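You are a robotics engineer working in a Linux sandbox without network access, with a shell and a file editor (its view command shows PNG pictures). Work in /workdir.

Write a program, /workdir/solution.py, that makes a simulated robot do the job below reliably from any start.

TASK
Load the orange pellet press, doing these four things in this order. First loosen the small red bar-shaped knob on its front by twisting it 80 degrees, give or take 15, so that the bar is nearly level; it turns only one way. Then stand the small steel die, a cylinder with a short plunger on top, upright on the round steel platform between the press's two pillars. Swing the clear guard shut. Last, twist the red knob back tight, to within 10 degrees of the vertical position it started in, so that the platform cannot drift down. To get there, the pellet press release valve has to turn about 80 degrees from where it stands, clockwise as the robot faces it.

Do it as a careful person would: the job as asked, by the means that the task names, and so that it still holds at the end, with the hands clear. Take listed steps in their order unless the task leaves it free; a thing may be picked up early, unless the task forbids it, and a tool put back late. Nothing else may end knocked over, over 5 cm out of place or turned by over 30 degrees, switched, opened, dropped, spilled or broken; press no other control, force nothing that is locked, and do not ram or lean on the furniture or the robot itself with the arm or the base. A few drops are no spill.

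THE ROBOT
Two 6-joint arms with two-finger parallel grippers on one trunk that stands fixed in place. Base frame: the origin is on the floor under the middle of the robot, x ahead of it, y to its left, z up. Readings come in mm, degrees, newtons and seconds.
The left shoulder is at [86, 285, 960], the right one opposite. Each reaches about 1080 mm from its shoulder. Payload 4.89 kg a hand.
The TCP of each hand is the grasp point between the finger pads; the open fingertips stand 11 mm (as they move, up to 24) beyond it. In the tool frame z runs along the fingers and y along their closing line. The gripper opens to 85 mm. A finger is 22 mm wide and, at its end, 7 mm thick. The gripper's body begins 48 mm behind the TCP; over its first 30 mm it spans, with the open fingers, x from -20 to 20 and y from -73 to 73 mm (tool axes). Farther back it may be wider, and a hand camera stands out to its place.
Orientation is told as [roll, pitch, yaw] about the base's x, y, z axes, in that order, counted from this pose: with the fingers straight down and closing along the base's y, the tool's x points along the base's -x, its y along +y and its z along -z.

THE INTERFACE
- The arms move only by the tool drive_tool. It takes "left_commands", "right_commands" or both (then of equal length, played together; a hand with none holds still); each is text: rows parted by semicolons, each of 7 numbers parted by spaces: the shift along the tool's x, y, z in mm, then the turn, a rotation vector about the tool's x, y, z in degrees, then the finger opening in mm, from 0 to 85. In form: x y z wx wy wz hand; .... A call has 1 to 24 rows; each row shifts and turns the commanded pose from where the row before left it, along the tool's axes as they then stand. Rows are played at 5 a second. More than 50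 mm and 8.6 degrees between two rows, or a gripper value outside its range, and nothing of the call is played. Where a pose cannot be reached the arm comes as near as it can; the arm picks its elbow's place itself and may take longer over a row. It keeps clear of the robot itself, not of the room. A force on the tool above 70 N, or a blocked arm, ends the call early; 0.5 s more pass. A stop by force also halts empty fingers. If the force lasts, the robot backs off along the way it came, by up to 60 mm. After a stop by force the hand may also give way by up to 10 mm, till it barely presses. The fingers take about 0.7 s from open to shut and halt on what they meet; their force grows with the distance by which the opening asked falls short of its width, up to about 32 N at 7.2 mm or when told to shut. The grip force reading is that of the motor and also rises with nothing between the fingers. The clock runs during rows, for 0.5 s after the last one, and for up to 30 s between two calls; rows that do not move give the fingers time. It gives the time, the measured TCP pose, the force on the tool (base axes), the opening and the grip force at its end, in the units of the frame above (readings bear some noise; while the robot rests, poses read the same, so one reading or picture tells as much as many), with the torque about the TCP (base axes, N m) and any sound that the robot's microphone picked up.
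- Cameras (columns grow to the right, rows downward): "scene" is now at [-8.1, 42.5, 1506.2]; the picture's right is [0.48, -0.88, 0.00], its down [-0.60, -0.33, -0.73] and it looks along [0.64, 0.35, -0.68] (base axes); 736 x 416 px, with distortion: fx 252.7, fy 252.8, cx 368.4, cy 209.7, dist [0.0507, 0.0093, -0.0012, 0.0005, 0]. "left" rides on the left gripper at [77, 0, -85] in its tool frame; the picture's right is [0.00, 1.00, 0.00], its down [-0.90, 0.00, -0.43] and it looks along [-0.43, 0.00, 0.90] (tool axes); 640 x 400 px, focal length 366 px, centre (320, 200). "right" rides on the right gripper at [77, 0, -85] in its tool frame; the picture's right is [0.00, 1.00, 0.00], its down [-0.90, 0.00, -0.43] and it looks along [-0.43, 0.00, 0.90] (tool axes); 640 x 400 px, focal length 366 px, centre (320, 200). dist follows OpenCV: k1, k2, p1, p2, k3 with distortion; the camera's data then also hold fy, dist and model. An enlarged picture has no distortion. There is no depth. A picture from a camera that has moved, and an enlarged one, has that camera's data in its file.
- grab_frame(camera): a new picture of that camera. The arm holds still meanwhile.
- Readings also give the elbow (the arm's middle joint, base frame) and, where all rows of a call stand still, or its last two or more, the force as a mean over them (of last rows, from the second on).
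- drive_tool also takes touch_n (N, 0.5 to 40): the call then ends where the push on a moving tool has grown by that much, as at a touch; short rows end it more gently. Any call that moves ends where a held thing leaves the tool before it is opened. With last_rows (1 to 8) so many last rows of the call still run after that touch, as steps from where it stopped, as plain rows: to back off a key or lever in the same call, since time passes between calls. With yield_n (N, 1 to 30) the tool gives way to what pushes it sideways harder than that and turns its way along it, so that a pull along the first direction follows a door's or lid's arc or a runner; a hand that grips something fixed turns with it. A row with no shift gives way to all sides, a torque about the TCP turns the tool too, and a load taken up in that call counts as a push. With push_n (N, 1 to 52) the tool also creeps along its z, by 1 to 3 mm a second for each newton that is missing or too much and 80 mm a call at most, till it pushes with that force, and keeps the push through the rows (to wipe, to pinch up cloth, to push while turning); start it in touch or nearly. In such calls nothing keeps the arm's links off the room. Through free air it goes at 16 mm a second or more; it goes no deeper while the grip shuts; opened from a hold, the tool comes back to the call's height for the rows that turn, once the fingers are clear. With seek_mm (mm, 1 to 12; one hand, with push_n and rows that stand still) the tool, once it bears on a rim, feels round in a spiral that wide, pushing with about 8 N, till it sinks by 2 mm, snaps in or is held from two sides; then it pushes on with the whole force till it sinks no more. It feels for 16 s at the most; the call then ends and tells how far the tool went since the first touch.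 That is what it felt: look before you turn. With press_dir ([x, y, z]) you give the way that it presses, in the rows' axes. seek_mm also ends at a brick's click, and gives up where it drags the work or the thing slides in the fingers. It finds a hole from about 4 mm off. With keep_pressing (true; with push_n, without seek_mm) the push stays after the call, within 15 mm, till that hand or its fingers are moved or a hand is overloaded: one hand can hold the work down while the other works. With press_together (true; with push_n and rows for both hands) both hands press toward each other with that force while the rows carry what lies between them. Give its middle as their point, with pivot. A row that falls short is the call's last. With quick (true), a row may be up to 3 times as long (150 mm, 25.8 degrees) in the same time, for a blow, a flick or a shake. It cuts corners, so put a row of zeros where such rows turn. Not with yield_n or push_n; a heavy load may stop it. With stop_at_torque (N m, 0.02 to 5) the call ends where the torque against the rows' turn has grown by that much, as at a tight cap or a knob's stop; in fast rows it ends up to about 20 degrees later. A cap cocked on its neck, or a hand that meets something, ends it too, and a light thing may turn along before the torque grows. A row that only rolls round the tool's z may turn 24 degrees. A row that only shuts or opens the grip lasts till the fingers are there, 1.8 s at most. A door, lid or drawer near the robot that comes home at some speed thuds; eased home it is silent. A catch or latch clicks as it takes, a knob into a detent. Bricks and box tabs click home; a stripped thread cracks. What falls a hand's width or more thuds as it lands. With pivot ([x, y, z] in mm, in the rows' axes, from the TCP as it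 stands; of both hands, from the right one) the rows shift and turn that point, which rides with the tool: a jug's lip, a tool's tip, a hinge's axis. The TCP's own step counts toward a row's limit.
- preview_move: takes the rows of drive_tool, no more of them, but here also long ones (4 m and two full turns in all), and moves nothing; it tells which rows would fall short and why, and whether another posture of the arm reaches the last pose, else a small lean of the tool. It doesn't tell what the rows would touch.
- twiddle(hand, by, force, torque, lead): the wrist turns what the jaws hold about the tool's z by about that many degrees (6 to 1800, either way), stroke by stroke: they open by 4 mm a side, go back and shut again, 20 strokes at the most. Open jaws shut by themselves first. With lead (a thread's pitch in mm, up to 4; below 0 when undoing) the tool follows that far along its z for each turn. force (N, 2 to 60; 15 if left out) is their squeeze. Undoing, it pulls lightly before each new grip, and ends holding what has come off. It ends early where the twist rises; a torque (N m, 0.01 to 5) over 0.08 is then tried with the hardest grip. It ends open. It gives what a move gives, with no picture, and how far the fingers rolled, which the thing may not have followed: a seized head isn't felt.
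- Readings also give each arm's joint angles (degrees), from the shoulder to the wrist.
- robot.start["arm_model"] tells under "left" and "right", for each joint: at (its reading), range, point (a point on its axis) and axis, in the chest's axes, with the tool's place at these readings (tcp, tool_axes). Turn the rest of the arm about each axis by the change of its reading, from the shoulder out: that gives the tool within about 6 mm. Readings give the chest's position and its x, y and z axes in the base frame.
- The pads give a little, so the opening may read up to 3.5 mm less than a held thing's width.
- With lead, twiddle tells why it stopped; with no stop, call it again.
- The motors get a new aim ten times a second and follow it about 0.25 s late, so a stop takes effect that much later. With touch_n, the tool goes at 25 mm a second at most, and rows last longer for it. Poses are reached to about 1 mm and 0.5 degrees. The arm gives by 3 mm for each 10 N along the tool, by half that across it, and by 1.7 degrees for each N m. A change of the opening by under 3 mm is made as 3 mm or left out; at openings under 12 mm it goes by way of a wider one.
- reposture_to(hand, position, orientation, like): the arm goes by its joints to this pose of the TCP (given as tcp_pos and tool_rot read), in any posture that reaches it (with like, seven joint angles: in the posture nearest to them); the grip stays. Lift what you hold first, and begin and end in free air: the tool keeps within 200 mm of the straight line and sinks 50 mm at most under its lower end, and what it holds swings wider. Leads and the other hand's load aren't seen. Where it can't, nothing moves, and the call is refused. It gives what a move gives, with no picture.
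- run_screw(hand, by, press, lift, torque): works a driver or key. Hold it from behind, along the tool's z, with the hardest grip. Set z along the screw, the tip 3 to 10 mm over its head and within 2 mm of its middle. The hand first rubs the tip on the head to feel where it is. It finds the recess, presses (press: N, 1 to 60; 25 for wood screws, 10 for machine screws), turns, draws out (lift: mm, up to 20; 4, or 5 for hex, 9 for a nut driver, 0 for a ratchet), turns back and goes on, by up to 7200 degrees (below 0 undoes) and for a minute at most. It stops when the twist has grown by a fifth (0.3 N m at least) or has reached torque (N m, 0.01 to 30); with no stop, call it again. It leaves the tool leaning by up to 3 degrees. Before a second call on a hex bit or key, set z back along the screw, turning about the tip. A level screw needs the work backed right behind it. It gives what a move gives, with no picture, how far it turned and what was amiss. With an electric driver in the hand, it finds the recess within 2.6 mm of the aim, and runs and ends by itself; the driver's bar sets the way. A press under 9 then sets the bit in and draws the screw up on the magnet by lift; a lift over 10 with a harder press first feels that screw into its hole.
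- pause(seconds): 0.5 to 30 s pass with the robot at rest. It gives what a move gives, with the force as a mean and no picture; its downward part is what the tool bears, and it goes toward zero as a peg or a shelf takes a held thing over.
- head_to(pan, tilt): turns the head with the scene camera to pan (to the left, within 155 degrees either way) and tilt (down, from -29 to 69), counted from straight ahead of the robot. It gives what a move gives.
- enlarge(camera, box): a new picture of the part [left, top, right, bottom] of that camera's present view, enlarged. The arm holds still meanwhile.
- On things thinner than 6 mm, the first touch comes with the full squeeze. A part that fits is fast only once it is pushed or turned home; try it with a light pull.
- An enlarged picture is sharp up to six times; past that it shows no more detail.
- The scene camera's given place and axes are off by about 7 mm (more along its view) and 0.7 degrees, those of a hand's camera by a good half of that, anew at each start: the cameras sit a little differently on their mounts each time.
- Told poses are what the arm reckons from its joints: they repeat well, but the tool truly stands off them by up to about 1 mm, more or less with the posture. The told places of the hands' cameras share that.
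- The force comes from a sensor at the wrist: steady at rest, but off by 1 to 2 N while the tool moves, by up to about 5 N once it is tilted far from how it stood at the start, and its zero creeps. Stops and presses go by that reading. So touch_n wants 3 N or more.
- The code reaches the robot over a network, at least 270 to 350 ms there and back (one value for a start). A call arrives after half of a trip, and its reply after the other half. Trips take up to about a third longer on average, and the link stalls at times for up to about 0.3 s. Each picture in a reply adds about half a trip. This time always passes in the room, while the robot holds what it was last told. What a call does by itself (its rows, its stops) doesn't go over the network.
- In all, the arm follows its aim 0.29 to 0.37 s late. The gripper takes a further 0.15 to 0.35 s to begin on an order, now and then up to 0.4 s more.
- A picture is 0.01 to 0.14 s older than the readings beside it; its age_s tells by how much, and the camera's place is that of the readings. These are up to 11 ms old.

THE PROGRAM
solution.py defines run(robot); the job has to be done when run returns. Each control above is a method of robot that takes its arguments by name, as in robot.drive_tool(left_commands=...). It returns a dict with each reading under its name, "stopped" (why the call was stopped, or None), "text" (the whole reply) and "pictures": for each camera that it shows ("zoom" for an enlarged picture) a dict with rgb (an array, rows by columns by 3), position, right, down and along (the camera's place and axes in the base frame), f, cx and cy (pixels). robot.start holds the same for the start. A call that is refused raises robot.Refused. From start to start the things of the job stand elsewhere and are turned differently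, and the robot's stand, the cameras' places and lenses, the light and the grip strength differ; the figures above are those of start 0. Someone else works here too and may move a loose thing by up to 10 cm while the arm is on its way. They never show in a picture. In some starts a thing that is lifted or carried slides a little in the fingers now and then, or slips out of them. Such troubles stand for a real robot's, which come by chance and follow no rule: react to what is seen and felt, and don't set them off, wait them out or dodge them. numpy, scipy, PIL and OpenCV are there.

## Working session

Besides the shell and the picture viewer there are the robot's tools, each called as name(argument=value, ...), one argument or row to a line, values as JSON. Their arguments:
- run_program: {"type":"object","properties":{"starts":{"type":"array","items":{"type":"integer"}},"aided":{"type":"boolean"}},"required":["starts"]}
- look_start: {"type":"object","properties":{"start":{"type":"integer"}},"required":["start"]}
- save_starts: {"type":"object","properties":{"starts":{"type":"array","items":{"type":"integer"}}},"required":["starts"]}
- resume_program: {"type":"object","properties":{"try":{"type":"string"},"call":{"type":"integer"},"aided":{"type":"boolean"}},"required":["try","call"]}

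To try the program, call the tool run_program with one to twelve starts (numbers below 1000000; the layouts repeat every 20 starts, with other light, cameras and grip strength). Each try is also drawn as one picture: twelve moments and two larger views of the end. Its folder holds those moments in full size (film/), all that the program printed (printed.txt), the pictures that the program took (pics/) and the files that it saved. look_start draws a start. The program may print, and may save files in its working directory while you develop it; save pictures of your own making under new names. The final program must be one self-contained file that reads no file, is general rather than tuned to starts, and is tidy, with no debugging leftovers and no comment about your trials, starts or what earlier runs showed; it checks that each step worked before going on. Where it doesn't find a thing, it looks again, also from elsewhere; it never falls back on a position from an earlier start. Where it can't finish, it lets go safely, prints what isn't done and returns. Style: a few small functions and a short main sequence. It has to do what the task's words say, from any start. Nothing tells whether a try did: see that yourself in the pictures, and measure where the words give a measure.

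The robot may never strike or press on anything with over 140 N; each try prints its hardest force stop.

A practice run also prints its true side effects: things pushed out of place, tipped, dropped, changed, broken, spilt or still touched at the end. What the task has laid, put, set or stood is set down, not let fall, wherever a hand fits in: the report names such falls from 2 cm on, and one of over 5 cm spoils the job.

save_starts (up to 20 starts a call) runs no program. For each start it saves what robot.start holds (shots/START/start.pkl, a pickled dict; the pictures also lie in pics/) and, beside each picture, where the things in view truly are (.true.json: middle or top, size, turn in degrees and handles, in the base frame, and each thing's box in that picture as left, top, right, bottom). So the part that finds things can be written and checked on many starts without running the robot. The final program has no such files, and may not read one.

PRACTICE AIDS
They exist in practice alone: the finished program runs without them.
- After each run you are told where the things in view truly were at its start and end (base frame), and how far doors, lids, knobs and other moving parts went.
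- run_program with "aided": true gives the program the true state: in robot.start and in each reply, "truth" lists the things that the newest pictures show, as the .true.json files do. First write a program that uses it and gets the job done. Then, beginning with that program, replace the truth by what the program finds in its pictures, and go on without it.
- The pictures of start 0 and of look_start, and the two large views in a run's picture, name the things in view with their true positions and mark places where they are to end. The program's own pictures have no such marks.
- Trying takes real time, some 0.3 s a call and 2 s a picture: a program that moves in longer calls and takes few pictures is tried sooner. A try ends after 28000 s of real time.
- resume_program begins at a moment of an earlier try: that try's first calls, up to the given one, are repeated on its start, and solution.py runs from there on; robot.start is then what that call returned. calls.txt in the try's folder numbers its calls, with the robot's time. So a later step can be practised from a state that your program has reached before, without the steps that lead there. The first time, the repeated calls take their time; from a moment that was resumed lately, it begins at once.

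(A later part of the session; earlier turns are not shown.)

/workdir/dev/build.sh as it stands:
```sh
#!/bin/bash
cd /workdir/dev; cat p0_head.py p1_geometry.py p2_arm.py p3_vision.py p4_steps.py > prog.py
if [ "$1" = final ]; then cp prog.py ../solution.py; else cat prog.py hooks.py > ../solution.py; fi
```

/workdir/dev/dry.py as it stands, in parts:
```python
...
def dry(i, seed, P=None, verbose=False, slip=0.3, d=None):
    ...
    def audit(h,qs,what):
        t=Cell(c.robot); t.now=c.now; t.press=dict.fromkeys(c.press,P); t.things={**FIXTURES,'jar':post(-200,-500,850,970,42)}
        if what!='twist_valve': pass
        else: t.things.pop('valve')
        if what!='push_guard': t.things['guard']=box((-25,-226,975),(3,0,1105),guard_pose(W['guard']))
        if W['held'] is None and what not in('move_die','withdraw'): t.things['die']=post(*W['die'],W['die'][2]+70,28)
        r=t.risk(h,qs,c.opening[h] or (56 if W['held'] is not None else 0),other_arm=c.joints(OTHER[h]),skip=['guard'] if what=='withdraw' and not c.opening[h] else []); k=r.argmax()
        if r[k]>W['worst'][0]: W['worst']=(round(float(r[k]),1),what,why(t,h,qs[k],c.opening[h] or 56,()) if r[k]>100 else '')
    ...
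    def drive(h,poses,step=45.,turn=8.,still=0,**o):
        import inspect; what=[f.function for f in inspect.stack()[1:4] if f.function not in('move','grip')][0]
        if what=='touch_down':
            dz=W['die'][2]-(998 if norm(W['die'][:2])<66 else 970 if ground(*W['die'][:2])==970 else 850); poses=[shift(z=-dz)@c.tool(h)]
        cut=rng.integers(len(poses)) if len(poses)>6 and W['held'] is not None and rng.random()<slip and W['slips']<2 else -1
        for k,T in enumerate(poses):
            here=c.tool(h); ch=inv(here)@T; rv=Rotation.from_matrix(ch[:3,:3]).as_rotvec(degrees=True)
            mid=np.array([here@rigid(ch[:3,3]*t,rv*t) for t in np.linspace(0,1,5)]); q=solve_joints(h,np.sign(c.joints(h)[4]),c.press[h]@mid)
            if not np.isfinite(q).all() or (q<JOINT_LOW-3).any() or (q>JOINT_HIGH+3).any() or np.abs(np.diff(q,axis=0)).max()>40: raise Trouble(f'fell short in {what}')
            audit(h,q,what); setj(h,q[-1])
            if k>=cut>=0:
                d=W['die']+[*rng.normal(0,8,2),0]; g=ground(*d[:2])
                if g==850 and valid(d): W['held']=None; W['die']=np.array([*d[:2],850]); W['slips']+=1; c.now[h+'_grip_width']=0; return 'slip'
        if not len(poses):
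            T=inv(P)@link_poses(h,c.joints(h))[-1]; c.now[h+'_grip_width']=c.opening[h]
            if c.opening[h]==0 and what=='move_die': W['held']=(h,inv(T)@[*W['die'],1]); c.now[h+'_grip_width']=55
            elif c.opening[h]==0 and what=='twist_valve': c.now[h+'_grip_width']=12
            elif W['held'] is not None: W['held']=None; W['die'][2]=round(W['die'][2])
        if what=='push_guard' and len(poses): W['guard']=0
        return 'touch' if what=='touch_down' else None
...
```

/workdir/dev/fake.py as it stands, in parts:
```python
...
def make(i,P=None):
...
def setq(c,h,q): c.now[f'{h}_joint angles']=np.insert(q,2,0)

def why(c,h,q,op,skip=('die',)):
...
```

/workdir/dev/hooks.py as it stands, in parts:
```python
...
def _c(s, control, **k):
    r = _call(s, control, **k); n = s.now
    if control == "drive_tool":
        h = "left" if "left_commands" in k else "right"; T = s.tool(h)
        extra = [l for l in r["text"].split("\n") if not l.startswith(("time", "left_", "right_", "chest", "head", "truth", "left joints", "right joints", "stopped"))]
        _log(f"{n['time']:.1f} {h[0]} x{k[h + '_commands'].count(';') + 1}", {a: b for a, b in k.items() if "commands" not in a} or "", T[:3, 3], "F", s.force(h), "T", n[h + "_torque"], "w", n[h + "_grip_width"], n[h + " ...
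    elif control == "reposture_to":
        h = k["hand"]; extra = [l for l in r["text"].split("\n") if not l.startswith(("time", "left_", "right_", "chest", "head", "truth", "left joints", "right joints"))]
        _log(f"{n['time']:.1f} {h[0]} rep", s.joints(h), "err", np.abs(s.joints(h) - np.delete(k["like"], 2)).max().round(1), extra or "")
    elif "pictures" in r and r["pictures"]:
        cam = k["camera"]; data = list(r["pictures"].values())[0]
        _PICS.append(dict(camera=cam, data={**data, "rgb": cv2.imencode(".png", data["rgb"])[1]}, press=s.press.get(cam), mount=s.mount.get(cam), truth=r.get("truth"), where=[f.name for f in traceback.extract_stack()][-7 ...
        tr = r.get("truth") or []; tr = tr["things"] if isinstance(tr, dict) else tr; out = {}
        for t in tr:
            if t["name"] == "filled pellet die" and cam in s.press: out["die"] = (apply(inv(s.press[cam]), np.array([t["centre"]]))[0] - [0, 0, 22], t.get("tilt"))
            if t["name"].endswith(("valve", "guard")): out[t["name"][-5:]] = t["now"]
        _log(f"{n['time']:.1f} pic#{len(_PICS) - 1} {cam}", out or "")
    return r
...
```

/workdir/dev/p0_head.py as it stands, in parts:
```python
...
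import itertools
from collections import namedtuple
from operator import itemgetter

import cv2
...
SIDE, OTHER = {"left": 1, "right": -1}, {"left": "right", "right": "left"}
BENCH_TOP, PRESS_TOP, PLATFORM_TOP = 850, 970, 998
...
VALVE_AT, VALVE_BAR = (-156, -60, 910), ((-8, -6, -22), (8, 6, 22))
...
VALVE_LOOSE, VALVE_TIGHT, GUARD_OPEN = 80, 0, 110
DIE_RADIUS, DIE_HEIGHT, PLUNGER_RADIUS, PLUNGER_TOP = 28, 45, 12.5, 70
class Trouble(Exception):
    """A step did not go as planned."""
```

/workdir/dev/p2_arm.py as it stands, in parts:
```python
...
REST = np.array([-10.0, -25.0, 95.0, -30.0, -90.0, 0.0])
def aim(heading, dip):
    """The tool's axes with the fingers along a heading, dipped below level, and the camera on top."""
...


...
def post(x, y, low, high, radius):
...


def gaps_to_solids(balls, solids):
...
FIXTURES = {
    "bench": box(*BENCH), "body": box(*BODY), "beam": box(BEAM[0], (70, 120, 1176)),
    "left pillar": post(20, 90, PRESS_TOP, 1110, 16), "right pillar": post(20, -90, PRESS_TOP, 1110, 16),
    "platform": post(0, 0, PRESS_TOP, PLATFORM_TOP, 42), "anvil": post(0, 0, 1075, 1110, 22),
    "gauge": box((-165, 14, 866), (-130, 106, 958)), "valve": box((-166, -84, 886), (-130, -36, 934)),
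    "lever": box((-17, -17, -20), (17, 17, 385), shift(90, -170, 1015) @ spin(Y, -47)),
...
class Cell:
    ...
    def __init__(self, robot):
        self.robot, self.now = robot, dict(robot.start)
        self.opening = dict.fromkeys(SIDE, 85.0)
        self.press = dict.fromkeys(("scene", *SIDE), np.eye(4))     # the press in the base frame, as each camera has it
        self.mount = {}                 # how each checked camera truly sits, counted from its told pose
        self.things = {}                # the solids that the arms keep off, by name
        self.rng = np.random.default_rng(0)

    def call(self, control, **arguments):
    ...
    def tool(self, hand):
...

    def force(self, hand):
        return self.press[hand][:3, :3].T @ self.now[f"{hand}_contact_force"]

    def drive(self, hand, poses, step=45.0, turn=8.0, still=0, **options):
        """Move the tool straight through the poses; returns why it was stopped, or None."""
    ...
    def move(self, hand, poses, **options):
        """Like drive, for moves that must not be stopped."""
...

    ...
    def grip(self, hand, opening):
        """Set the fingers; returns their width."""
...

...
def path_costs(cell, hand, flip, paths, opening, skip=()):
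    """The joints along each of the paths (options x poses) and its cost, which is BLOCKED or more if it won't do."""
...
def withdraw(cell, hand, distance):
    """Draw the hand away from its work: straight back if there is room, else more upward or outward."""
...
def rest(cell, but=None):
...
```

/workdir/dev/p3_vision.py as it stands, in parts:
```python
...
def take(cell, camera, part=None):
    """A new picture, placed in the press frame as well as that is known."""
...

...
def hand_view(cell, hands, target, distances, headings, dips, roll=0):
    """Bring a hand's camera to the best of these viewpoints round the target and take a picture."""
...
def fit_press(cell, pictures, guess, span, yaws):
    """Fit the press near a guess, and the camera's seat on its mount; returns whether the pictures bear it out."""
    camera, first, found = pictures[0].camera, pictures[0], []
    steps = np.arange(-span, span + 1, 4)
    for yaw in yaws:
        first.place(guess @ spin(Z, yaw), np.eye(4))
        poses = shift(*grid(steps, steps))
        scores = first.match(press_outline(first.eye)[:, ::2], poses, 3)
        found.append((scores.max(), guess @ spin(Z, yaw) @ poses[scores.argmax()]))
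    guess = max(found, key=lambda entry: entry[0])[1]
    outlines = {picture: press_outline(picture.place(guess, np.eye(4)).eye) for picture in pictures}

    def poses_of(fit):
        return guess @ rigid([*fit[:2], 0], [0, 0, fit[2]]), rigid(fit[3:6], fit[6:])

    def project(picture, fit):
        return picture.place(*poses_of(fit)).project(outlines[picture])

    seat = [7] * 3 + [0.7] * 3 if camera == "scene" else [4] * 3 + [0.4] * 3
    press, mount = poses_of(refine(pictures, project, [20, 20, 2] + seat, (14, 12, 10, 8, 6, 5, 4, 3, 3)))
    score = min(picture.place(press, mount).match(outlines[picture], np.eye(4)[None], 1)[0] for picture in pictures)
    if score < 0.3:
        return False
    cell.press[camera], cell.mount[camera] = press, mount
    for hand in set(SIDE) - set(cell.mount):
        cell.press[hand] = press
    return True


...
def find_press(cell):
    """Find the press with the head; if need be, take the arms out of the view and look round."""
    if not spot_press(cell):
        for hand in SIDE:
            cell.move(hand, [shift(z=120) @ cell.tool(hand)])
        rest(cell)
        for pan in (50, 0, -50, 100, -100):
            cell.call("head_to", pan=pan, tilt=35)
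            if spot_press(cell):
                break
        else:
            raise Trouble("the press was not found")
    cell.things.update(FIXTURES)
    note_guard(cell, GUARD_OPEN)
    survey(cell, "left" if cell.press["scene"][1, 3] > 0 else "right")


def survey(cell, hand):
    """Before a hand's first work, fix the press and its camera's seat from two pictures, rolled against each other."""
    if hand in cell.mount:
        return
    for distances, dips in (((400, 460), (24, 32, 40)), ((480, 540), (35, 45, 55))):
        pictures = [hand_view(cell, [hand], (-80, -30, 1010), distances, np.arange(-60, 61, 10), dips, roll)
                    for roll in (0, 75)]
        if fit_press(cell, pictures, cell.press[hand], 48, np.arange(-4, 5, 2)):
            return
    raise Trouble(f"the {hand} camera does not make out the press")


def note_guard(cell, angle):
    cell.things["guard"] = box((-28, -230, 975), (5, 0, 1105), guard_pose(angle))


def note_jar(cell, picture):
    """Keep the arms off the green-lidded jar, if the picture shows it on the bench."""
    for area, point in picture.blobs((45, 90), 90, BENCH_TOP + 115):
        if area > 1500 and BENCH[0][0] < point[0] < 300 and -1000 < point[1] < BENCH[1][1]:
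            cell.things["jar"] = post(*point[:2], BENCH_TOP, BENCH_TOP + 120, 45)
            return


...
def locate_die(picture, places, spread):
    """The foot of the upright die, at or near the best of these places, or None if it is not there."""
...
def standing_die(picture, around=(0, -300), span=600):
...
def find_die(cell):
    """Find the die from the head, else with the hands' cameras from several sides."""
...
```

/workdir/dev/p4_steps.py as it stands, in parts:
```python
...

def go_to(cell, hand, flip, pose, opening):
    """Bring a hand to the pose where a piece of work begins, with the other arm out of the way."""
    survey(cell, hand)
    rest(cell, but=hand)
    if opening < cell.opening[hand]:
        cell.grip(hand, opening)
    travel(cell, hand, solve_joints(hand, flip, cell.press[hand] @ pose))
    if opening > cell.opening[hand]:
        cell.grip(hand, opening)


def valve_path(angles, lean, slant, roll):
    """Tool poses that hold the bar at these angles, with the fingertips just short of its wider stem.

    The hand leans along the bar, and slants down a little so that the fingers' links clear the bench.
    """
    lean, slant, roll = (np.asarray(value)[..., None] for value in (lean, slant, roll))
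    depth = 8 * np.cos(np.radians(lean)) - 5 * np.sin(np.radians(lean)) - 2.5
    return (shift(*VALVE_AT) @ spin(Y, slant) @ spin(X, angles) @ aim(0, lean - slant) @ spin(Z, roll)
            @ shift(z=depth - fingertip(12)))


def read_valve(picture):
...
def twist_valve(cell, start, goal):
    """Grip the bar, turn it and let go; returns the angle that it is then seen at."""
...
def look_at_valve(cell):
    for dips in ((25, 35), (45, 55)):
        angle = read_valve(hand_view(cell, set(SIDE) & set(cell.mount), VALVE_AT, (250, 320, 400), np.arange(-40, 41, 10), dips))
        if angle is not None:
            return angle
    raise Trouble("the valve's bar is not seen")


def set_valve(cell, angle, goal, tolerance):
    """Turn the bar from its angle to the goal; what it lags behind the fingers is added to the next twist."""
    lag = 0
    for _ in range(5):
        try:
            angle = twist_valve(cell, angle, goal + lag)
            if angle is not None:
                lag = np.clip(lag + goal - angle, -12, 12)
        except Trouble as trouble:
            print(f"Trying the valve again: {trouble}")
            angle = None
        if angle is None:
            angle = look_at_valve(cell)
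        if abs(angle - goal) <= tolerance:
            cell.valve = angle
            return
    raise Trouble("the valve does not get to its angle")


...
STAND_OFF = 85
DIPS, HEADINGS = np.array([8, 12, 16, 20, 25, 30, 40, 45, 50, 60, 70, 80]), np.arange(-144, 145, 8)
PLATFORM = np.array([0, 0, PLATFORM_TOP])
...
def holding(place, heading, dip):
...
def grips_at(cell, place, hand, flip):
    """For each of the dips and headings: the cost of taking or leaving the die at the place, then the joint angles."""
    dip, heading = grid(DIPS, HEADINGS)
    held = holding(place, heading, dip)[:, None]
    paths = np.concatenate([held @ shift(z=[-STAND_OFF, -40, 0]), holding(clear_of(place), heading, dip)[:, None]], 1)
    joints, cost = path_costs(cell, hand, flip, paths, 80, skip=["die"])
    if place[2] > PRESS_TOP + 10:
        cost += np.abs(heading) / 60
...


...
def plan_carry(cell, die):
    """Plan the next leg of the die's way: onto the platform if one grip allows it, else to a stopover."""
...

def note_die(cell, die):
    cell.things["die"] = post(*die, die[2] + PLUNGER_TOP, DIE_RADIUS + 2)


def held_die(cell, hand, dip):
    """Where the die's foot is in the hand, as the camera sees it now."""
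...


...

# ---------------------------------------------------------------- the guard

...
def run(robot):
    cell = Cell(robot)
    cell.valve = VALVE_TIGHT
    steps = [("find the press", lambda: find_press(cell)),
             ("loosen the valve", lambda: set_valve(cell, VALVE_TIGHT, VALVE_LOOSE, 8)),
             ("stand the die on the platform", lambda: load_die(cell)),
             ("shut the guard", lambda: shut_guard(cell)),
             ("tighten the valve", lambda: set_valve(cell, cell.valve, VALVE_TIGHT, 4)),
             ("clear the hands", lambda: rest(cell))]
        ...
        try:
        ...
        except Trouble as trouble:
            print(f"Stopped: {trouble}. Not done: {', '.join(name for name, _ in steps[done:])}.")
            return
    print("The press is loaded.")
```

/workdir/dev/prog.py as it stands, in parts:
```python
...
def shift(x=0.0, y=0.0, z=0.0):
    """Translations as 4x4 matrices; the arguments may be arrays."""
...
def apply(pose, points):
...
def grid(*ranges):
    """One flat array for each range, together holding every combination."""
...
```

```bash
cd /workdir/dev; export OMP_NUM_THREADS=1; python - <<'E'
s=open('p4_steps.py').read()
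go=s[s.index('def go_to('):s.index('def valve_path(')]
s=s.replace(go,'')
s=s.replace('''def set_valve(cell, angle, goal, tolerance):
    """Turn the bar from its angle to the goal; what it lags behind the fingers is added to the next twist."""
    lag = 0
    for _ in range(5):
        try:
            angle = twist_valve(cell, angle, goal + lag)
''','''def set_valve(cell, goal, tolerance):
    """Turn the bar to the goal; what it lags behind the fingers is added to the next twist."""
    lag = 0
    for _ in range(5):
        try:
            angle = twist_valve(cell, cell.valve, goal + lag)
''')
s=s.replace('''        if angle is None:
            angle = look_at_valve(cell)
        if abs(angle - goal) <= tolerance:
            cell.valve = angle
            return
''','''        cell.valve = look_at_valve(cell) if angle is None else angle
        if abs(cell.valve - goal) <= tolerance:
            return
''')
s=s.replace('''        angle = read_valve(hand_view(cell, set(SIDE) & set(cell.mount), VALVE_AT, (250, 320, 400), np.arange(-40, 41, 10), dips))
''','''        angle = read_valve(hand_view(cell, cell.surveyed, VALVE_AT, (250, 320, 400), np.arange(-40, 41, 10), dips))
''')
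s=s.replace('set(SIDE) & set(cell.mount)','cell.surveyed')
a=s.index('def held_die('); b=s.index('# ---------------------------------------------------------------- the guard')
s=s[:a]+'''def holds_die(cell, hand):
    return cell.opening[hand] == 0 and abs(cell.now[f"{hand}_grip_width"] - 2 * DIE_RADIUS) < 5


def held_die(cell, hand, dip):
    """Where the die's foot is in the hand, as the camera sees it now."""
    expected = (cell.tool(hand) @ inv(holding(np.zeros(3), 0, dip)))[:3, 3]
    steps = np.arange(-20, 13, 2)
    offsets = apply(cell.tool(hand) @ inv(aim(0, dip)), np.column_stack(grid(steps + 4, [-3, 0, 3], steps)))
    die = locate_die(take(cell, hand), expected + offsets - cell.tool(hand)[:3, 3], (4, 4, 4))
    if not holds_die(cell, hand):
        raise Trouble("the die is no longer in the fingers")
    return expected if die is None else die


def touch_down(cell, hand, depth):
    """Lower the die until it bears on what is under it."""
    if not cell.drive(hand, [shift(z=-depth) @ cell.tool(hand)], step=1.0, touch_n=4):
        raise Trouble("nothing was felt under the die")


def set_down(cell, hand, dip, target):
    """Stand the held die on the target. Under the anvil there is little room, so the platform's rim is felt first."""
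    on_platform = target[2] > PRESS_TOP + 10
    over = target + ([-44, 0, 9] if on_platform else [0, 0, 9])
    offset = over - held_die(cell, hand, dip)
    cell.move(hand, [shift(z=max(offset[2], 0)) @ cell.tool(hand), shift(*offset) @ cell.tool(hand)], step=12)
    touch_down(cell, hand, 22)
    if on_platform:
        inward = target[:2] - held_die(cell, hand, dip)[:2]
        raised = shift(z=3.5) @ cell.tool(hand)
        cell.move(hand, [raised], step=2)
        if cell.drive(hand, [shift(*inward) @ raised], step=3, touch_n=8):
            cell.move(hand, [shift(x=-44) @ raised], step=8)
            raise Trouble("the die did not go in under the anvil")
        touch_down(cell, hand, 10)


def pick_up(cell, hand, die, grasp):
    cell.move(hand, [grasp @ shift(z=-55)], step=20)
    cell.move(hand, [grasp], step=5, touch_n=6)
    between = standing_die(take(cell, hand), die, 20)
    if between is None or norm(between - die) > 6:
        raise Trouble("the die is not between the fingers")
    width = cell.grip(hand, 0)
    if not holds_die(cell, hand):
        raise Trouble(f"the fingers shut to {width} mm, not on the die")


def move_die(cell, die):
    """One leg of the die's way. Returns where the die is then seen, or None if the hand's camera has lost it."""
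    note_die(cell, die)
    plan = plan_carry(cell, die)
    hand = plan.hand
    go_to(cell, hand, plan.flip, holding(die, plan.heading, plan.dip) @ shift(z=-STAND_OFF), 80)
    seen = standing_die(take(cell, hand), die, 140)
    if seen is None or norm(seen - die) > 6:
        return seen
    try:
        pick_up(cell, hand, seen, holding(seen, plan.heading, plan.dip))
        cell.move(hand, [shift(z=3) @ cell.tool(hand), *plan.way], step=22, turn=6)
        set_down(cell, hand, plan.dip, plan.target)
        note_die(cell, plan.target)
    except Trouble as trouble:
        print(f"Looking for the die again: {trouble}")
        if holds_die(cell, hand):
            cell.drive(hand, [shift(z=-190) @ cell.tool(hand)], step=3, touch_n=4)
    cell.grip(hand, 80)
    here = cell.tool(hand)[:3, 3]
    withdraw(cell, hand, STAND_OFF)
    return standing_die(take(cell, hand), here, 140)


def load_die(cell):
    die = find_die(cell)
    for _ in range(14):
        try:
            die = move_die(cell, die)
        except Trouble as trouble:
            print(f"Trying the die again: {trouble}")
            die = None
        if die is None:
            cell.things.pop("die", None)
            die = find_die(cell)
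        elif norm(die - PLATFORM) < 7:
            note_die(cell, die)
            return
    raise Trouble("the die does not get onto the platform")


'''+s[b:]
s=s.replace('''    cell.valve = VALVE_TIGHT
''','').replace('set_valve(cell, VALVE_TIGHT, VALVE_LOOSE, 8)','set_valve(cell, VALVE_LOOSE, 6)').replace('set_valve(cell, cell.valve, VALVE_TIGHT, 4)','set_valve(cell, VALVE_TIGHT, 4)')
s=s.replace('''steps[done:])}.")
            return
''','''steps[done:])}.")
            with suppress(Trouble):
                rest(cell)
            return
''')
open('p4_steps.py','w').write(s)
s=open('p0_head.py').read()
s=s.replace('from collections import namedtuple\n','from collections import namedtuple\nfrom contextlib import suppress\n')
open('p0_head.py','w').write(s)
s=open('p3_vision.py').read()
s=s.replace('def note_guard(',go+'def note_guard(')
s=s.replace('for hand in set(SIDE) - set(cell.mount):','for hand in set(SIDE) - set(cell.surveyed):').replace('    if hand in cell.mount:','    if hand in cell.surveyed:')
open('p3_vision.py','w').write(s)
s=open('p2_arm.py').read()
s=s.replace('''        self.rng = np.random.default_rng(0)
''','''        self.valve = VALVE_TIGHT
        self.rng = np.random.default_rng(0)

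    @property
    def surveyed(self):
        return [hand for hand in SIDE if hand in self.mount]
''')
s=s.replace('''    def force(self, hand):
        return self.press[hand][:3, :3].T @ self.now[f"{hand}_contact_force"]

''','')
open('p2_arm.py','w').write(s)
s=open('hooks.py').read()
s=s.replace('s.force(h)','s.press[h][:3, :3].T @ n[h + "_contact_force"]')
open('hooks.py','w').write(s)
s=open('dry.py').read()
s=s.replace("what=='move_die'","what=='pick_up'").replace("what not in('move_die','withdraw')","what not in('move_die','pick_up','withdraw')")
open('dry.py','w').write(s)
E
./build.sh; (python dry.py 1:5 0 1 2 3 4 5 6 7 8 9 101 > /tmp/a.txt &  python dry.py 1:5 10 11 12 13 14 15 16 17 18 19 141 161 > /tmp/b.txt; wait); cat /tmp/a.txt /tmp/b.txt
```

```text
BAD 9/1009 The press is loaded. die [  0.8   1.4 998. ] worst (103.0, 'withdraw', 'beam/lo8:0 right pillar/lo21:16 platform/lo15:19') hops 86 slips 0 3s
BAD 2/2002 Trying the valve again: no clear way was found / The press is loaded. die [  1.2   0.9 998. ] worst (1.7, 'touch_down', '') hops 71 slips 0 15s
BAD 0/3000 Trying the die again: no grip takes the die any nearer to the platform / Trying the die again: no grip takes the die any nearer to the platform / Trying the die again: no grip takes the die any nearer to the platform / Trying the die again: no grip takes the die any nearer to the platform / Trying the die again: no grip takes the die any nearer to the platform / Trying the die again: no grip takes the die any nearer to the platform / Trying the die again: no grip takes the die any nearer to the platform / Trying the die again: no grip takes the die any nearer to the platform / Trying the die again: no grip takes the die any nearer to the platform / Trying the die again: no grip takes the die any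 nearer to the platform / Trying the die again: no grip takes the die any nearer to the platform / Trying the die again: no grip takes the die any nearer to the platform / Trying the die again: no grip takes the die any nearer to the platform / Stopped: the die does not get onto the platform. Not done: stand the d die [ 146.9 -259.8  850. ] worst (1.3, 'twist_valve', '') hops 30 slips 0 19s
BAD 2/4002 Trying the valve again: no clear way was found / The press is loaded. die [  0.8  -3.6 998. ] worst (1.6, 'touch_down', '') hops 72 slips 0 14s
BAD 9/4009 The press is loaded. die [  1.5   1.  998. ] worst (103.7, 'withdraw', 'beam/lo8:-0 right pillar/lo21:16 platform/lo15:19') hops 86 slips 0 5s
done 44
BAD 13/2013 The press is loaded. die [ -0.7   1.1 998. ] worst (112.2, 'travel', 'die/lo15:-8 jar/lo3:36 bench/lo15:62') hops 65 slips 0 8s
BAD 13/3013 The press is loaded. die [  1.3  -0.2 998. ] worst (103.7, 'travel', 'die/lo15:-0 jar/lo3:37 bench/lo15:62') hops 65 slips 0 7s
BAD 17/3017 The press is loaded. die [ -1.2   1.3 998. ] worst (103.3, 'travel', 'die/lo13:0 jar/lo3:33 bench/lo9:52') hops 66 slips 2 8s
BAD 161/4161 The press is loaded. die [ -0.3  -0.4 998. ] worst (150.5, 'travel', 'jar/lo15:-37 bench/lo27:41 die/lo16:94') hops 64 slips 0 5s
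done 48
```

```bash
cd /workdir/dev; export OMP_NUM_THREADS=1; python - <<'E'
s=open('p4_steps.py').read()
s=s.replace('held @ shift(z=[-STAND_OFF, -40, 0])','held @ shift(z=[-STAND_OFF, -40, 4])')
open('p4_steps.py','w').write(s)
E
./build.sh; cat > t_map.py <<'E'
from fake import *
def valid(d): return gaps_to_solids(np.array([[d[0],d[1],900,28.]]),[FIXTURES['body'],FIXTURES['mill'],post(-200,-500,850,970,42)])[0]>10 and d[0]>-280
for i in map(int,sys.argv[1:]):
    c,d0=make(i); rng=np.random.default_rng(i); bad=[]; n=0
    for h in SIDE: setq(c,h,REST)
    while n<20:
        a=rng.uniform(0,6.3); d=d0+rng.uniform(50,100)*np.array([np.cos(a),np.sin(a),0])
        if not valid(d): continue
        n+=1; note_die(c,d)
        try: plan_carry(c,d)
        except Trouble: bad.append((d[:2].round().tolist(),round(min(grips_at(c,d,h,f)[...,0].min() for h in SIDE for f in (1,-1)))))
    P=c.press['left']; print(i,'press',P[:2,3].round(),round(np.degrees(np.arctan2(P[1,0],P[0,0]))),'die',d0[:2].round(),len(bad),bad,flush=True)
E
(python t_map.py 0 1 2 3 4 5 6 7 8 9 > /tmp/a.txt &  python t_map.py 10 11 12 13 14 15 16 17 18 19 > /tmp/b.txt; wait); cat /tmp/a.txt /tmp/b.txt
```

```text
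0 press [900. 250.] 0 die [  66. -276.] 1 [([165.0, -276.0], 168)]
1 press [389. 813.] 45 die [ -73. -472.] 3 [([-131.0, -544.0], 109), ([-124.0, -540.0], 109), ([-116.0, -499.0], 109)]
2 press [750. 200.] 0 die [ -96. -478.] 2 [([-135.0, -562.0], 110), ([-124.0, -550.0], 110)]
3 press [900. 300.] 0 die [ -62. -436.] 0 []
4 press [950. 200.] 0 die [  39. -452.] 0 []
5 press [950. 200.] 0 die [ 101. -272.] 7 [([166.0, -249.0], 1000), ([196.0, -242.0], 1000), ([176.0, -326.0], 1000), ([140.0, -308.0], 153), ([137.0, -308.0], 148), ([197.0, -263.0], 1000), ([180.0, -225.0], 1000)]
6 press [1000.  250.] 0 die [ -52. -341.] 2 [([36.0, -311.0], 110), ([47.0, -335.0], 113)]
7 press [900. 200.] 0 die [  20. -261.] 0 []
8 press [950. 200.] 0 die [-109. -375.] 0 []
9 press [1050.  200.] 0 die [-112. -336.] 0 []
10 press [900. 200.] 0 die [  63. -433.] 1 [([110.0, -508.0], 104)]
11 press [900. 200.] 0 die [  25. -341.] 0 []
12 press [750. 300.] 0 die [ -70. -406.] 0 []
13 press [900. 150.] 0 die [  56. -277.] 0 []
14 press [900. 250.] 0 die [-124. -385.] 0 []
15 press [900. 300.] 0 die [ -61. -437.] 0 []
16 press [900. 250.] 0 die [ -38. -267.] 0 []
17 press [900. 250.] 0 die [  67. -280.] 0 []
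18 press [950. 200.] 0 die [  30. -445.] 1 [([110.0, -496.0], 108)]
19 press [900. 300.] 0 die [-105. -327.] 0 []
```

```bash
cd /workdir/dev; export OMP_NUM_THREADS=1; cat > t_why.py <<'E'
from fake import *
for i,x,y in [(0,165,-276),(1,-131,-544),(1,-116,-499),(2,-135,-562),(5,140,-308),(5,166,-249),(6,36,-311),(6,47,-335),(10,110,-508),(18,110,-496)]:
    c,d0=make(i); d=np.array([x,y,850.])
    for h in SIDE: setq(c,h,REST)
    res=[]
    dip,heading=grid(np.arange(4,91,2),np.arange(-180,180,2))
    held=holding(d,heading,dip)[:,None]
    for op in (80,68):
      best=None
      for h in SIDE:
        for f in (1,-1):
            paths=held@shift(z=[-60,-30,2]); j,cost=path_costs(c,h,f,paths,op,skip=['die']); k=cost.argmin()
            if best is None or cost[k]<best[0]: best=(cost[k],h,f,dip[k],heading[k],(cost<100).sum(),j[k])
      print(i,x,y,op,best[:6],best[6][-1], why(c,best[1],best[6][-1],op) if np.isfinite(best[6]).all() else '')
E
python t_why.py
```

```text
0 165 -276 80 (np.float64(151.78658535677513), 'right', 1, np.int64(40), np.int64(26), np.int64(0)) [ 11.8  85.7   8.3 143.1  79.1 170.7] jar/fo8:-42 mill/fo2:-30 bench/lo15:20
0 165 -276 68 (np.float64(151.86099209313258), 'right', 1, np.int64(40), np.int64(26), np.int64(0)) [ 11.8  85.7   8.3 143.1  79.1 170.7] jar/fo8:-42 mill/fo2:-30 bench/lo15:17
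1 -131 -544 80 (np.float64(3.2560045971251173), 'left', 1, np.int64(84), np.int64(146), np.int64(49)) [ -4.9  27.6  91.8 113.5  89.4   6.1] jar/lo8:3 mill/lo11:3 bench/lo15:30
1 -131 -544 68 (np.float64(3.4195242735120703), 'left', 1, np.int64(84), np.int64(146), np.int64(47)) [ -4.9  27.6  91.8 113.5  89.4   6.1] jar/lo8:3 mill/lo11:3 bench/lo15:26
1 -116 -499 80 (np.float64(2.2826443240435728), 'left', 1, np.int64(84), np.int64(170), np.int64(115)) [-10.   24.1  97.4 116.1  87.5  24.9] jar/lo8:3 mill/lo9:16 lever/fo6:23
1 -116 -499 68 (np.float64(2.420246691608353), 'left', 1, np.int64(84), np.int64(170), np.int64(116)) [-10.   24.1  97.4 116.1  87.5  24.9] jar/lo8:3 mill/lo9:16 lever/fo6:23
2 -135 -562 80 (np.float64(3.368367469262449), 'right', 1, np.int64(84), np.int64(156), np.int64(47)) [ -8.7  19.2 104.5 117.9  88.4  15.2] jar/lo8:3 mill/lo11:3 bench/lo15:30
2 -135 -562 68 (np.float64(3.5057322671806816), 'right', 1, np.int64(84), np.int64(158), np.int64(131)) [ -8.6  19.3 104.4 117.8  88.6  13.3] jar/lo8:3 mill/lo11:3 bench/lo15:26
5 140 -308 80 (np.float64(145.20894617582488), 'right', 1, np.int64(42), np.int64(22), np.int64(0)) [  7.2  84.9   8.7 140.6  79.  169.9] jar/fo9:-37 mill/fo2:-31 bench/lo15:20
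5 140 -308 68 (np.float64(145.36960595361873), 'right', 1, np.int64(42), np.int64(20), np.int64(0)) [  7.6  84.7   9.1 141.1  80.8 171.6] jar/fo9:-37 mill/fo2:-30 bench/lo15:17
5 166 -249 80 (np.float64(1000.0), 'left', 1, np.int64(4), np.int64(-180), np.int64(0)) [14.3  nan  nan  nan 75.7  1. ] 
5 166 -249 68 (np.float64(1000.0), 'left', 1, np.int64(4), np.int64(-180), np.int64(0)) [14.3  nan  nan  nan 75.7  1. ] 
6 36 -311 80 (np.float64(1.6622970331976374), 'right', 1, np.int64(56), np.int64(32), np.int64(43)) [  9.9  78.7  12.4 123.1  77.8 161.4] jar/fo10:20 bench/lo15:23 mill/fo2:50
6 36 -311 68 (np.float64(1.819266411680642), 'right', 1, np.int64(56), np.int64(32), np.int64(43)) [  9.9  78.7  12.4 123.1  77.8 161.4] bench/lo15:19 jar/fo10:20 mill/fo2:50
6 47 -335 80 (np.float64(1.796864362456561), 'right', 1, np.int64(56), np.int64(26), np.int64(26)) [  9.1  79.4  11.1 123.4  80.6 165.9] jar/fo10:18 bench/lo15:23 mill/fo2:48
6 47 -335 68 (np.float64(1.9540844823206527), 'right', 1, np.int64(56), np.int64(26), np.int64(26)) [  9.1  79.4  11.1 123.4  80.6 165.9] jar/fo10:18 bench/lo15:19 mill/fo2:48
10 110 -508 80 (np.float64(3.2899373361274185), 'right', 1, np.int64(48), np.int64(-64), np.int64(19)) [   8.2   78.8   11.6  105.8  129.6 -113.4] mill/lo13:2 bench/lo15:21 jar/fo8:24
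10 110 -508 68 (np.float64(3.314015373892288), 'right', 1, np.int64(50), np.int64(-62), np.int64(29)) [   7.7   76.4   15.8  108.5  127.1 -115.8] mill/lo13:2 bench/lo15:18 jar/fo8:33
18 110 -496 80 (np.float64(6.692553403253324), 'right', 1, np.int64(50), np.int64(-42), np.int64(2)) [   6.2   82.9    5.5  117.6  118.7 -139.4] mill/lo21:2 jar/fo8:3 bench/lo15:21
18 110 -496 68 (np.float64(5.04557007115878), 'right', 1, np.int64(52), np.int64(-40), np.int64(7)) [   5.7   81.6    7.4  117.6  116.1 -141.1] mill/lo21:3 jar/fo8:11 bench/lo15:19
```

```bash
cd /workdir/dev; export OMP_NUM_THREADS=1; python - <<'E'
s=open('p4_steps.py').read()
s=s.replace('DIPS, HEADINGS = np.array([8, 12, 16, 20, 25, 30, 40, 45, 50, 60, 70, 80]), np.arange(-144, 145, 8)','DIPS, HEADINGS = np.array([8, 12, 16, 20, 25, 30, 35, 40, 45, 50, 55, 60, 70, 84]), np.arange(-174, 175, 6)')
s=s.replace('("find the press", lambda: find_press(cell))','("find the press and the die", lambda: look_round(cell))')
open('p4_steps.py','w').write(s)
s=open('p3_vision.py').read()
s=s.replace('''    note_guard(cell, GUARD_OPEN)
    survey(cell, "left" if cell.press["scene"][1, 3] > 0 else "right")
''','''    note_guard(cell, GUARD_OPEN)
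''')
s+='''

def look_round(cell):
    find_press(cell)
    note_die(cell, find_die(cell))
    survey(cell, "left" if cell.press["scene"][1, 3] > 0 else "right")
'''
p4=open('p4_steps.py').read()
nd=p4[p4.index('def note_die('):p4.index('def holds_die(')]
p4=p4.replace(nd,''); open('p4_steps.py','w').write(p4)
s=s.replace('def note_jar(',nd+'def note_jar(')
open('p3_vision.py','w').write(s)
E
./build.sh; (python t_map.py 0 1 2 3 4 5 6 7 8 9 > /tmp/a.txt &  python t_map.py 10 11 12 13 14 15 16 17 18 19 > /tmp/b.txt; wait); cat /tmp/a.txt /tmp/b.txt | grep -v ' 0 \[\]'
```

```text
Still running in the background as job /tmp/bash_jobs.1000/860de9ea2905 (pid 3495).
```

```bash
cd /workdir/dev; export OMP_NUM_THREADS=1; (timeout 570 python dry.py 5:8 0 1 2 3 4 5 6 7 8 9 101 > /tmp/a.txt &  timeout 570 python dry.py 5:8 10 11 12 13 14 15 16 17 18 19 141 161 > /tmp/b.txt; wait); cat /tmp/a.txt /tmp/b.txt | cut -c1-300
```

```text
BAD 2/5002 Trying the valve again: no clear way was found / The press is loaded. die [ -0.7   0.9 998. ] worst (1.6, 'touch_down', '') hops 78 slips 1 69s
BAD 5/5005 Trying the die again: no grip takes the die any nearer to the platform / Trying the die again: no grip takes the die any nearer to the platform / Trying the die again: no grip takes the die any nearer to the platform / The press is loaded. die [  0.5  -1.2 998. ] worst (101.2, 'move_die',
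BAD 5/6005 Trying the die again: no grip takes the die any nearer to the platform / The press is loaded. die [  1.1  -0.8 998. ] worst (3.0, 'move_die', '') hops 62 slips 0 9s
BAD 0/7000 The press is loaded. die [  0.5   0.8 998. ] worst (104.5, 'travel', 'die/lo20:1 jar/lo3:15 bench/lo9:52') hops 58 slips 0 9s
BAD 5/7005 Trying the die again: no grip takes the die any nearer to the platform / Trying the die again: no grip takes the die any nearer to the platform / Trying the die again: no grip takes the die any nearer to the platform / Trying the die again: no grip takes the die any nearer to the platform
done 33
BAD 17/5017 The press is loaded. die [ -1.2   0.1 998. ] worst (103.7, 'travel', 'die/lo13:-0 jar/lo3:16 bench/lo9:52') hops 63 slips 0 17s
done 36
18 press [950. 200.] 0 die [  30. -445.] 1 [([110.0, -496.
19 press [900. 300.] 0 die [-105. -327.] 0 []
```

```bash
cd /workdir/dev; cat /tmp/bash_jobs.1000/860de9ea2905/stdout | cut -c1-300 | tail -20
```

```text
(no output)
```

run_program(
  starts=[221,204,205,206,207,208],
)

```text
start 221: the program ran to its end; ended at 304 s after 158 calls; force stops 0; side effects: none; picture: runs/017_start221/film.png
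truly, at the start (base frame, mm): pellet press release valve middle [325.0, 664.0, 910.0], turned to 0.0 degrees (shut 0.0, open 90.0); filled pellet die middle [671.0, 428.0, 872.0], turned 45.0 degrees; pellet press ram top [389.0, 813.0, 998.0], turned -45.0 degrees; pellet press guard middle [154.0, 794.0, 1040.0], turned to 110.0 degrees (shut 0.0, open 110.0); pellet press pump lever middle [449.0, 632.0, 1178.0], turned to -0.0 degrees (shut 0.0, open 32.0); pellet press ram middle [389.0, 813.0, 985.0], slid to -0.0 (shut 0.0, open 16.0); milling jar middle [601.0, 318.0, 910.0], turned -45.0 degrees; pellet press gauge needle middle [232.0, 747.0, 909.0], turned to -0.0 degrees (shut 0.0, open 245.0); pellet press middle [405.0, 779.0, 1013.0], turned -45.0 degrees
truly, at the end (base frame, mm): pellet press release valve middle [325.0, 664.0, 910.0], turned to 79.3 degrees (shut 0.0, open 90.0); filled pellet die middle [671.0, 428.0, 872.0], turned 45.0 degrees; pellet press ram top [389.0, 813.0, 998.0], turned -45.0 degrees; pellet press guard middle [154.0, 794.0, 1040.0], turned to 110.0 degrees (shut 0.0, open 110.0); pellet press pump lever middle [449.0, 632.0, 1178.0], turned to -0.0 degrees (shut 0.0, open 32.0); milling jar middle [601.0, 318.0, 910.0], turned -45.0 degrees
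truly, parts that move: pellet press release valve turns from 0 (shut) to 90 (open) degrees: 0 at the start, 0 to 79.3 on the way, 79.3 at the end; pellet press guard turns from 0 (shut) to 110 (open) degrees: 110 at the start, 110 to 110 on the way, 110 at the end; pellet press pump lever turns from 0 (shut) to 32 (open) degrees: -0 at the start, -0 to -0 on the way, -0 at the end; pellet press ram slides from 0 (shut) to 16 (open) mm: -0 at the start, -0 to -0 on the way, -0 at the end; pellet press gauge needle turns from 0 (shut) to 245 (open) degrees: -0 at the start, -0 to -0 on the way, -0 at the end; powder bench first top drawer slides from 0 (shut) to 370 (open) mm: 0 at the start, 0 to 0 on the way, 0 at the end; die plunger slides from 0 (shut) to 4 (open) mm: 0 at the start, 0 to 0 on the way, 0 at the end; powder bench first upper drawer slides from 0 (shut) to 370 (open) mm: 0 at the start, 0 to 0 on the way, 0 at the end
Looking for the die again: the die is not between the fingers
Looking for the die again: the die is not between the fingers
Looking for the die again: the die is not between the fingers
Looking for the die again: the die is not between the fingers
Looking for the die again: the die is not between the fingers
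Looking for the die again: the die is not between the fingers
Looking for the die again: the die is not between the fingers
Looking for the die again: the die is not between the fingers
Looking for the die again: the die is not between the fingers
Looking for the die again: the die is not between the fingers
Looking for the die again: the die is not between the fingers
Looking for the die again: the die is not between the fingers
Looking for the die again: the die is not between the fingers
Looking for the die again: the die is not between the fingers
Stopped: the die does not get onto the platform. Not done: stand the die on the platform, shut the guard, tighten the valve, clear the hands.

start 204: the program ran to its end; ended at 295 s after 147 calls; force stops 0; side effects: none; picture: runs/017_start204/film.png
truly, at the start (base frame, mm): pellet press release valve middle [799.0, 140.0, 910.0], turned to 0.0 degrees (shut 0.0, open 90.0); filled pellet die middle [989.0, -252.0, 872.0], turned 102.0 degrees; pellet press ram top [950.0, 200.0, 998.0], turned -90.0 degrees; pellet press guard middle [770.0, 353.0, 1040.0], turned to 110.0 degrees (shut 0.0, open 110.0)
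truly, at the end (base frame, mm): pellet press release valve middle [799.0, 140.0, 910.0], turned to -0.0 degrees (shut 0.0, open 90.0); filled pellet die middle [950.0, 200.0, 1020.0], turned 141.0 degrees; pellet press ram top [950.0, 200.0, 998.0], turned -90.0 degrees; pellet press guard middle [878.0, 198.0, 1040.0], turned to 0.0 degrees (shut 0.0, open 110.0)
truly, parts that move: pellet press release valve turns from 0 (shut) to 90 (open) degrees: 0 at the start, 0 to 83.1 on the way, -0 at the end; pellet press guard turns from 0 (shut) to 110 (open) degrees: 110 at the start, 0 to 110 on the way, 0 at the end; pellet press pump lever turns from 0 (shut) to 32 (open) degrees: -0 at the start, -0 to -0 on the way, -0 at the end; pellet press gauge needle turns from 0 (shut) to 245 (open) degrees: -0 at the start, -0 to -0 on the way, -0 at the end; pellet press ram slides from 0 (shut) to 16 (open) mm: -0 at the start, -0 to -0 on the way, -0 at the end; powder bench first top drawer slides from 0 (shut) to 370 (open) mm: 0 at the start, 0 to 0 on the way, 0 at the end; powder bench first upper drawer slides from 0 (shut) to 370 (open) mm: 0 at the start, 0 to 0 on the way, 0 at the end; die plunger slides from 0 (shut) to 4 (open) mm: 0 at the start, 0 to 0.1 on the way, 0.1 at the end
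The press is loaded.

start 205: the program ran to its end; ended at 122 s after 65 calls; force stops 0; side effects: none; picture: runs/017_start205/film.png
truly, at the start (base frame, mm): pellet press release valve middle [799.0, 140.0, 910.0], turned to 0.0 degrees (shut 0.0, open 90.0); filled pellet die middle [1051.0, -72.0, 872.0], turned 35.0 degrees; pellet press ram top [950.0, 200.0, 998.0], turned -90.0 degrees; pellet press guard middle [770.0, 353.0, 1040.0], turned to 110.0 degrees (shut 0.0, open 110.0); pellet press pump lever middle [864.0, 30.0, 1178.0], turned to -0.0 degrees (shut 0.0, open 32.0)
truly, at the end (base frame, mm): pellet press release valve middle [799.0, 140.0, 910.0], turned to 78.8 degrees (shut 0.0, open 90.0); filled pellet die middle [1051.0, -72.0, 872.0], turned 35.0 degrees; pellet press ram top [950.0, 200.0, 998.0], turned -90.0 degrees; pellet press guard middle [770.0, 353.0, 1040.0], turned to 110.0 degrees (shut 0.0, open 110.0)
truly, parts that move: pellet press release valve turns from 0 (shut) to 90 (open) degrees: 0 at the start, 0 to 78.8 on the way, 78.8 at the end; pellet press guard turns from 0 (shut) to 110 (open) degrees: 110 at the start, 110 to 110 on the way, 110 at the end; pellet press pump lever turns from 0 (shut) to 32 (open) degrees: -0 at the start, -0 to -0 on the way, -0 at the end; pellet press gauge needle turns from 0 (shut) to 245 (open) degrees: -0 at the start, -0 to -0 on the way, -0 at the end; pellet press ram slides from 0 (shut) to 16 (open) mm: -0 at the start, -0 to -0 on the way, -0 at the end; powder bench first top drawer slides from 0 (shut) to 370 (open) mm: 0 at the start, 0 to 0 on the way, 0 at the end; die plunger slides from 0 (shut) to 4 (open) mm: 0 at the start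, 0 to 0 on the way, 0 at the end; powder bench first upper drawer slides from 0 (shut) to 370 (open) mm: 0 at the start, 0 to 0 on the way, 0 at the end
Trying the die again: no grip takes the die any nearer to the platform
Trying the die again: no grip takes the die any nearer to the platform
Trying the die again: no grip takes the die any nearer to the platform
Trying the die again: no grip takes the die any nearer to the platform
Trying the die again: no grip takes the die any nearer to the platform
Trying the die again: no grip takes the die any nearer to the platform
Trying the die again: no grip takes the die any nearer to the platform
Trying the die again: no grip takes the die any nearer to the platform
Trying the die again: no grip takes the die any nearer to the platform
Trying the die again: no grip takes the die any nearer to the platform
Trying the die again: no grip takes the die any nearer to the platform
Trying the die again: no grip takes the die any nearer to the platform
Trying the die again: no grip takes the die any nearer to the platform
Trying the die again: no grip takes the die any nearer to the platform
Stopped: the die does not get onto the platform. Not done: stand the die on the platform, shut the guard, tighten the valve, clear the hands.

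start 206: the program ran to its end; ended at 233 s after 113 calls; force stops 0; side effects: none; picture: runs/017_start206/film.png
truly, at the start (base frame, mm): pellet press release valve middle [849.0, 190.0, 910.0], turned to 0.0 degrees (shut 0.0, open 90.0); filled pellet die middle [948.0, -91.0, 872.0], turned 54.0 degrees; pellet press ram top [1000.0, 250.0, 998.0], turned -90.0 degrees; pellet press guard middle [820.0, 403.0, 1040.0], turned to 110.0 degrees (shut 0.0, open 110.0)
truly, at the end (base frame, mm): pellet press release valve middle [849.0, 190.0, 910.0], turned to 1.3 degrees (shut 0.0, open 90.0); filled pellet die middle [1000.0, 250.0, 1020.0], turned 77.0 degrees; pellet press ram top [1000.0, 250.0, 998.0], turned -90.0 degrees; pellet press guard middle [928.0, 248.0, 1040.0], turned to 0.0 degrees (shut 0.0, open 110.0)
truly, parts that move: pellet press release valve turns from 0 (shut) to 90 (open) degrees: 0 at the start, 0 to 78.9 on the way, 1.3 at the end; pellet press guard turns from 0 (shut) to 110 (open) degrees: 110 at the start, 0 to 110 on the way, 0 at the end; pellet press pump lever turns from 0 (shut) to 32 (open) degrees: -0 at the start, -0 to -0 on the way, -0 at the end; pellet press gauge needle turns from 0 (shut) to 245 (open) degrees: -0 at the start, -0 to -0 on the way, -0 at the end; pellet press ram slides from 0 (shut) to 16 (open) mm: -0 at the start, -0 to -0 on the way, -0 at the end; powder bench first top drawer slides from 0 (shut) to 370 (open) mm: 0 at the start, 0 to 0 on the way, 0 at the end; die plunger slides from 0 (shut) to 4 (open) mm: 0 at the start, 0 to 0.1 on the way, 0.1 at the end; powder bench first upper drawer slides from 0 (shut) to 370 (open) mm: 0 at the start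, 0 to 0 on the way, 0 at the end
The press is loaded.

start 207: the program ran to its end; ended at 243 s after 123 calls; force stops 0; side effects: none; picture: runs/017_start207/film.png
truly, at the start (base frame, mm): pellet press release valve middle [749.0, 140.0, 910.0], turned to 0.0 degrees (shut 0.0, open 90.0); filled pellet die middle [920.0, -61.0, 872.0], turned -55.0 degrees; pellet press ram top [900.0, 200.0, 998.0], turned -90.0 degrees; pellet press guard middle [720.0, 353.0, 1040.0], turned to 110.0 degrees (shut 0.0, open 110.0); pellet press gauge needle middle [742.0, 264.0, 909.0], turned to -0.0 degrees (shut 0.0, open 245.0); pellet press pump lever middle [814.0, 30.0, 1178.0], turned to -0.0 degrees (shut 0.0, open 32.0)
truly, at the end (base frame, mm): pellet press release valve middle [749.0, 140.0, 910.0], turned to 1.2 degrees (shut 0.0, open 90.0); filled pellet die middle [899.0, 200.0, 1020.0], turned -73.0 degrees; pellet press ram top [900.0, 200.0, 998.0], turned -90.0 degrees; pellet press guard middle [828.0, 198.0, 1040.0], turned to 0.0 degrees (shut 0.0, open 110.0)
truly, parts that move: pellet press release valve turns from 0 (shut) to 90 (open) degrees: 0 at the start, 0 to 79 on the way, 1.2 at the end; pellet press guard turns from 0 (shut) to 110 (open) degrees: 110 at the start, 0 to 110 on the way, 0 at the end; pellet press gauge needle turns from 0 (shut) to 245 (open) degrees: -0 at the start, -0 to -0 on the way, -0 at the end; pellet press pump lever turns from 0 (shut) to 32 (open) degrees: -0 at the start, -0 to -0 on the way, -0 at the end; pellet press ram slides from 0 (shut) to 16 (open) mm: -0 at the start, -0 to -0 on the way, -0 at the end; die plunger slides from 0 (shut) to 4 (open) mm: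 0 at the start, 0 to 0.1 on the way, 0.1 at the end; powder bench first top drawer slides from 0 (shut) to 370 (open) mm: 0 at the start, 0 to 0 on the way, 0 at the end; powder bench first upper drawer slides from 0 (shut) to 370 (open) mm: 0 at the start, 0 to 0 on the way, 0 at the end
The press is loaded.

start 208: the program ran to its end; ended at 245 s after 117 calls; force stops 0; side effects: none; picture: runs/017_start208/film.png
truly, at the start (base frame, mm): pellet press release valve middle [799.0, 140.0, 910.0], turned to 0.0 degrees (shut 0.0, open 90.0); filled pellet die middle [841.0, -175.0, 872.0], turned -36.0 degrees; pellet press ram top [950.0, 200.0, 998.0], turned -90.0 degrees; pellet press guard middle [770.0, 353.0, 1040.0], turned to 110.0 degrees (shut 0.0, open 110.0); pellet press pump lever middle [864.0, 30.0, 1178.0], turned to -0.0 degrees (shut 0.0, open 32.0)
truly, at the end (base frame, mm): pellet press release valve middle [799.0, 140.0, 910.0], turned to 1.3 degrees (shut 0.0, open 90.0); filled pellet die middle [949.0, 200.0, 1020.0], turned -1.0 degrees; pellet press ram top [950.0, 200.0, 998.0], turned -90.0 degrees; pellet press guard middle [878.0, 198.0, 1040.0], turned to 0.0 degrees (shut 0.0, open 110.0)
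truly, parts that move: pellet press release valve turns from 0 (shut) to 90 (open) degrees: 0 at the start, 0 to 78.9 on the way, 1.3 at the end; pellet press guard turns from 0 (shut) to 110 (open) degrees: 110 at the start, 0 to 110 on the way, 0 at the end; pellet press pump lever turns from 0 (shut) to 32 (open) degrees: -0 at the start, -0 to -0 on the way, -0 at the end; pellet press gauge needle turns from 0 (shut) to 245 (open) degrees: -0 at the start, -0 to -0 on the way, -0 at the end; pellet press ram slides from 0 (shut) to 16 (open) mm: -0 at the start, -0 to -0 on the way, -0 at the end; powder bench first top drawer slides from 0 (shut) to 370 (open) mm: 0 at the start, 0 to 0 on the way, 0 at the end; die plunger slides from 0 (shut) to 4 (open) mm: 0 at the start, 0 to 0.1 on the way, 0.1 at the end; powder bench first upper drawer slides from 0 (shut) to 370 (open) mm: 0 at the start, 0 to 0 on the way, 0 at the end
The press is loaded.
```

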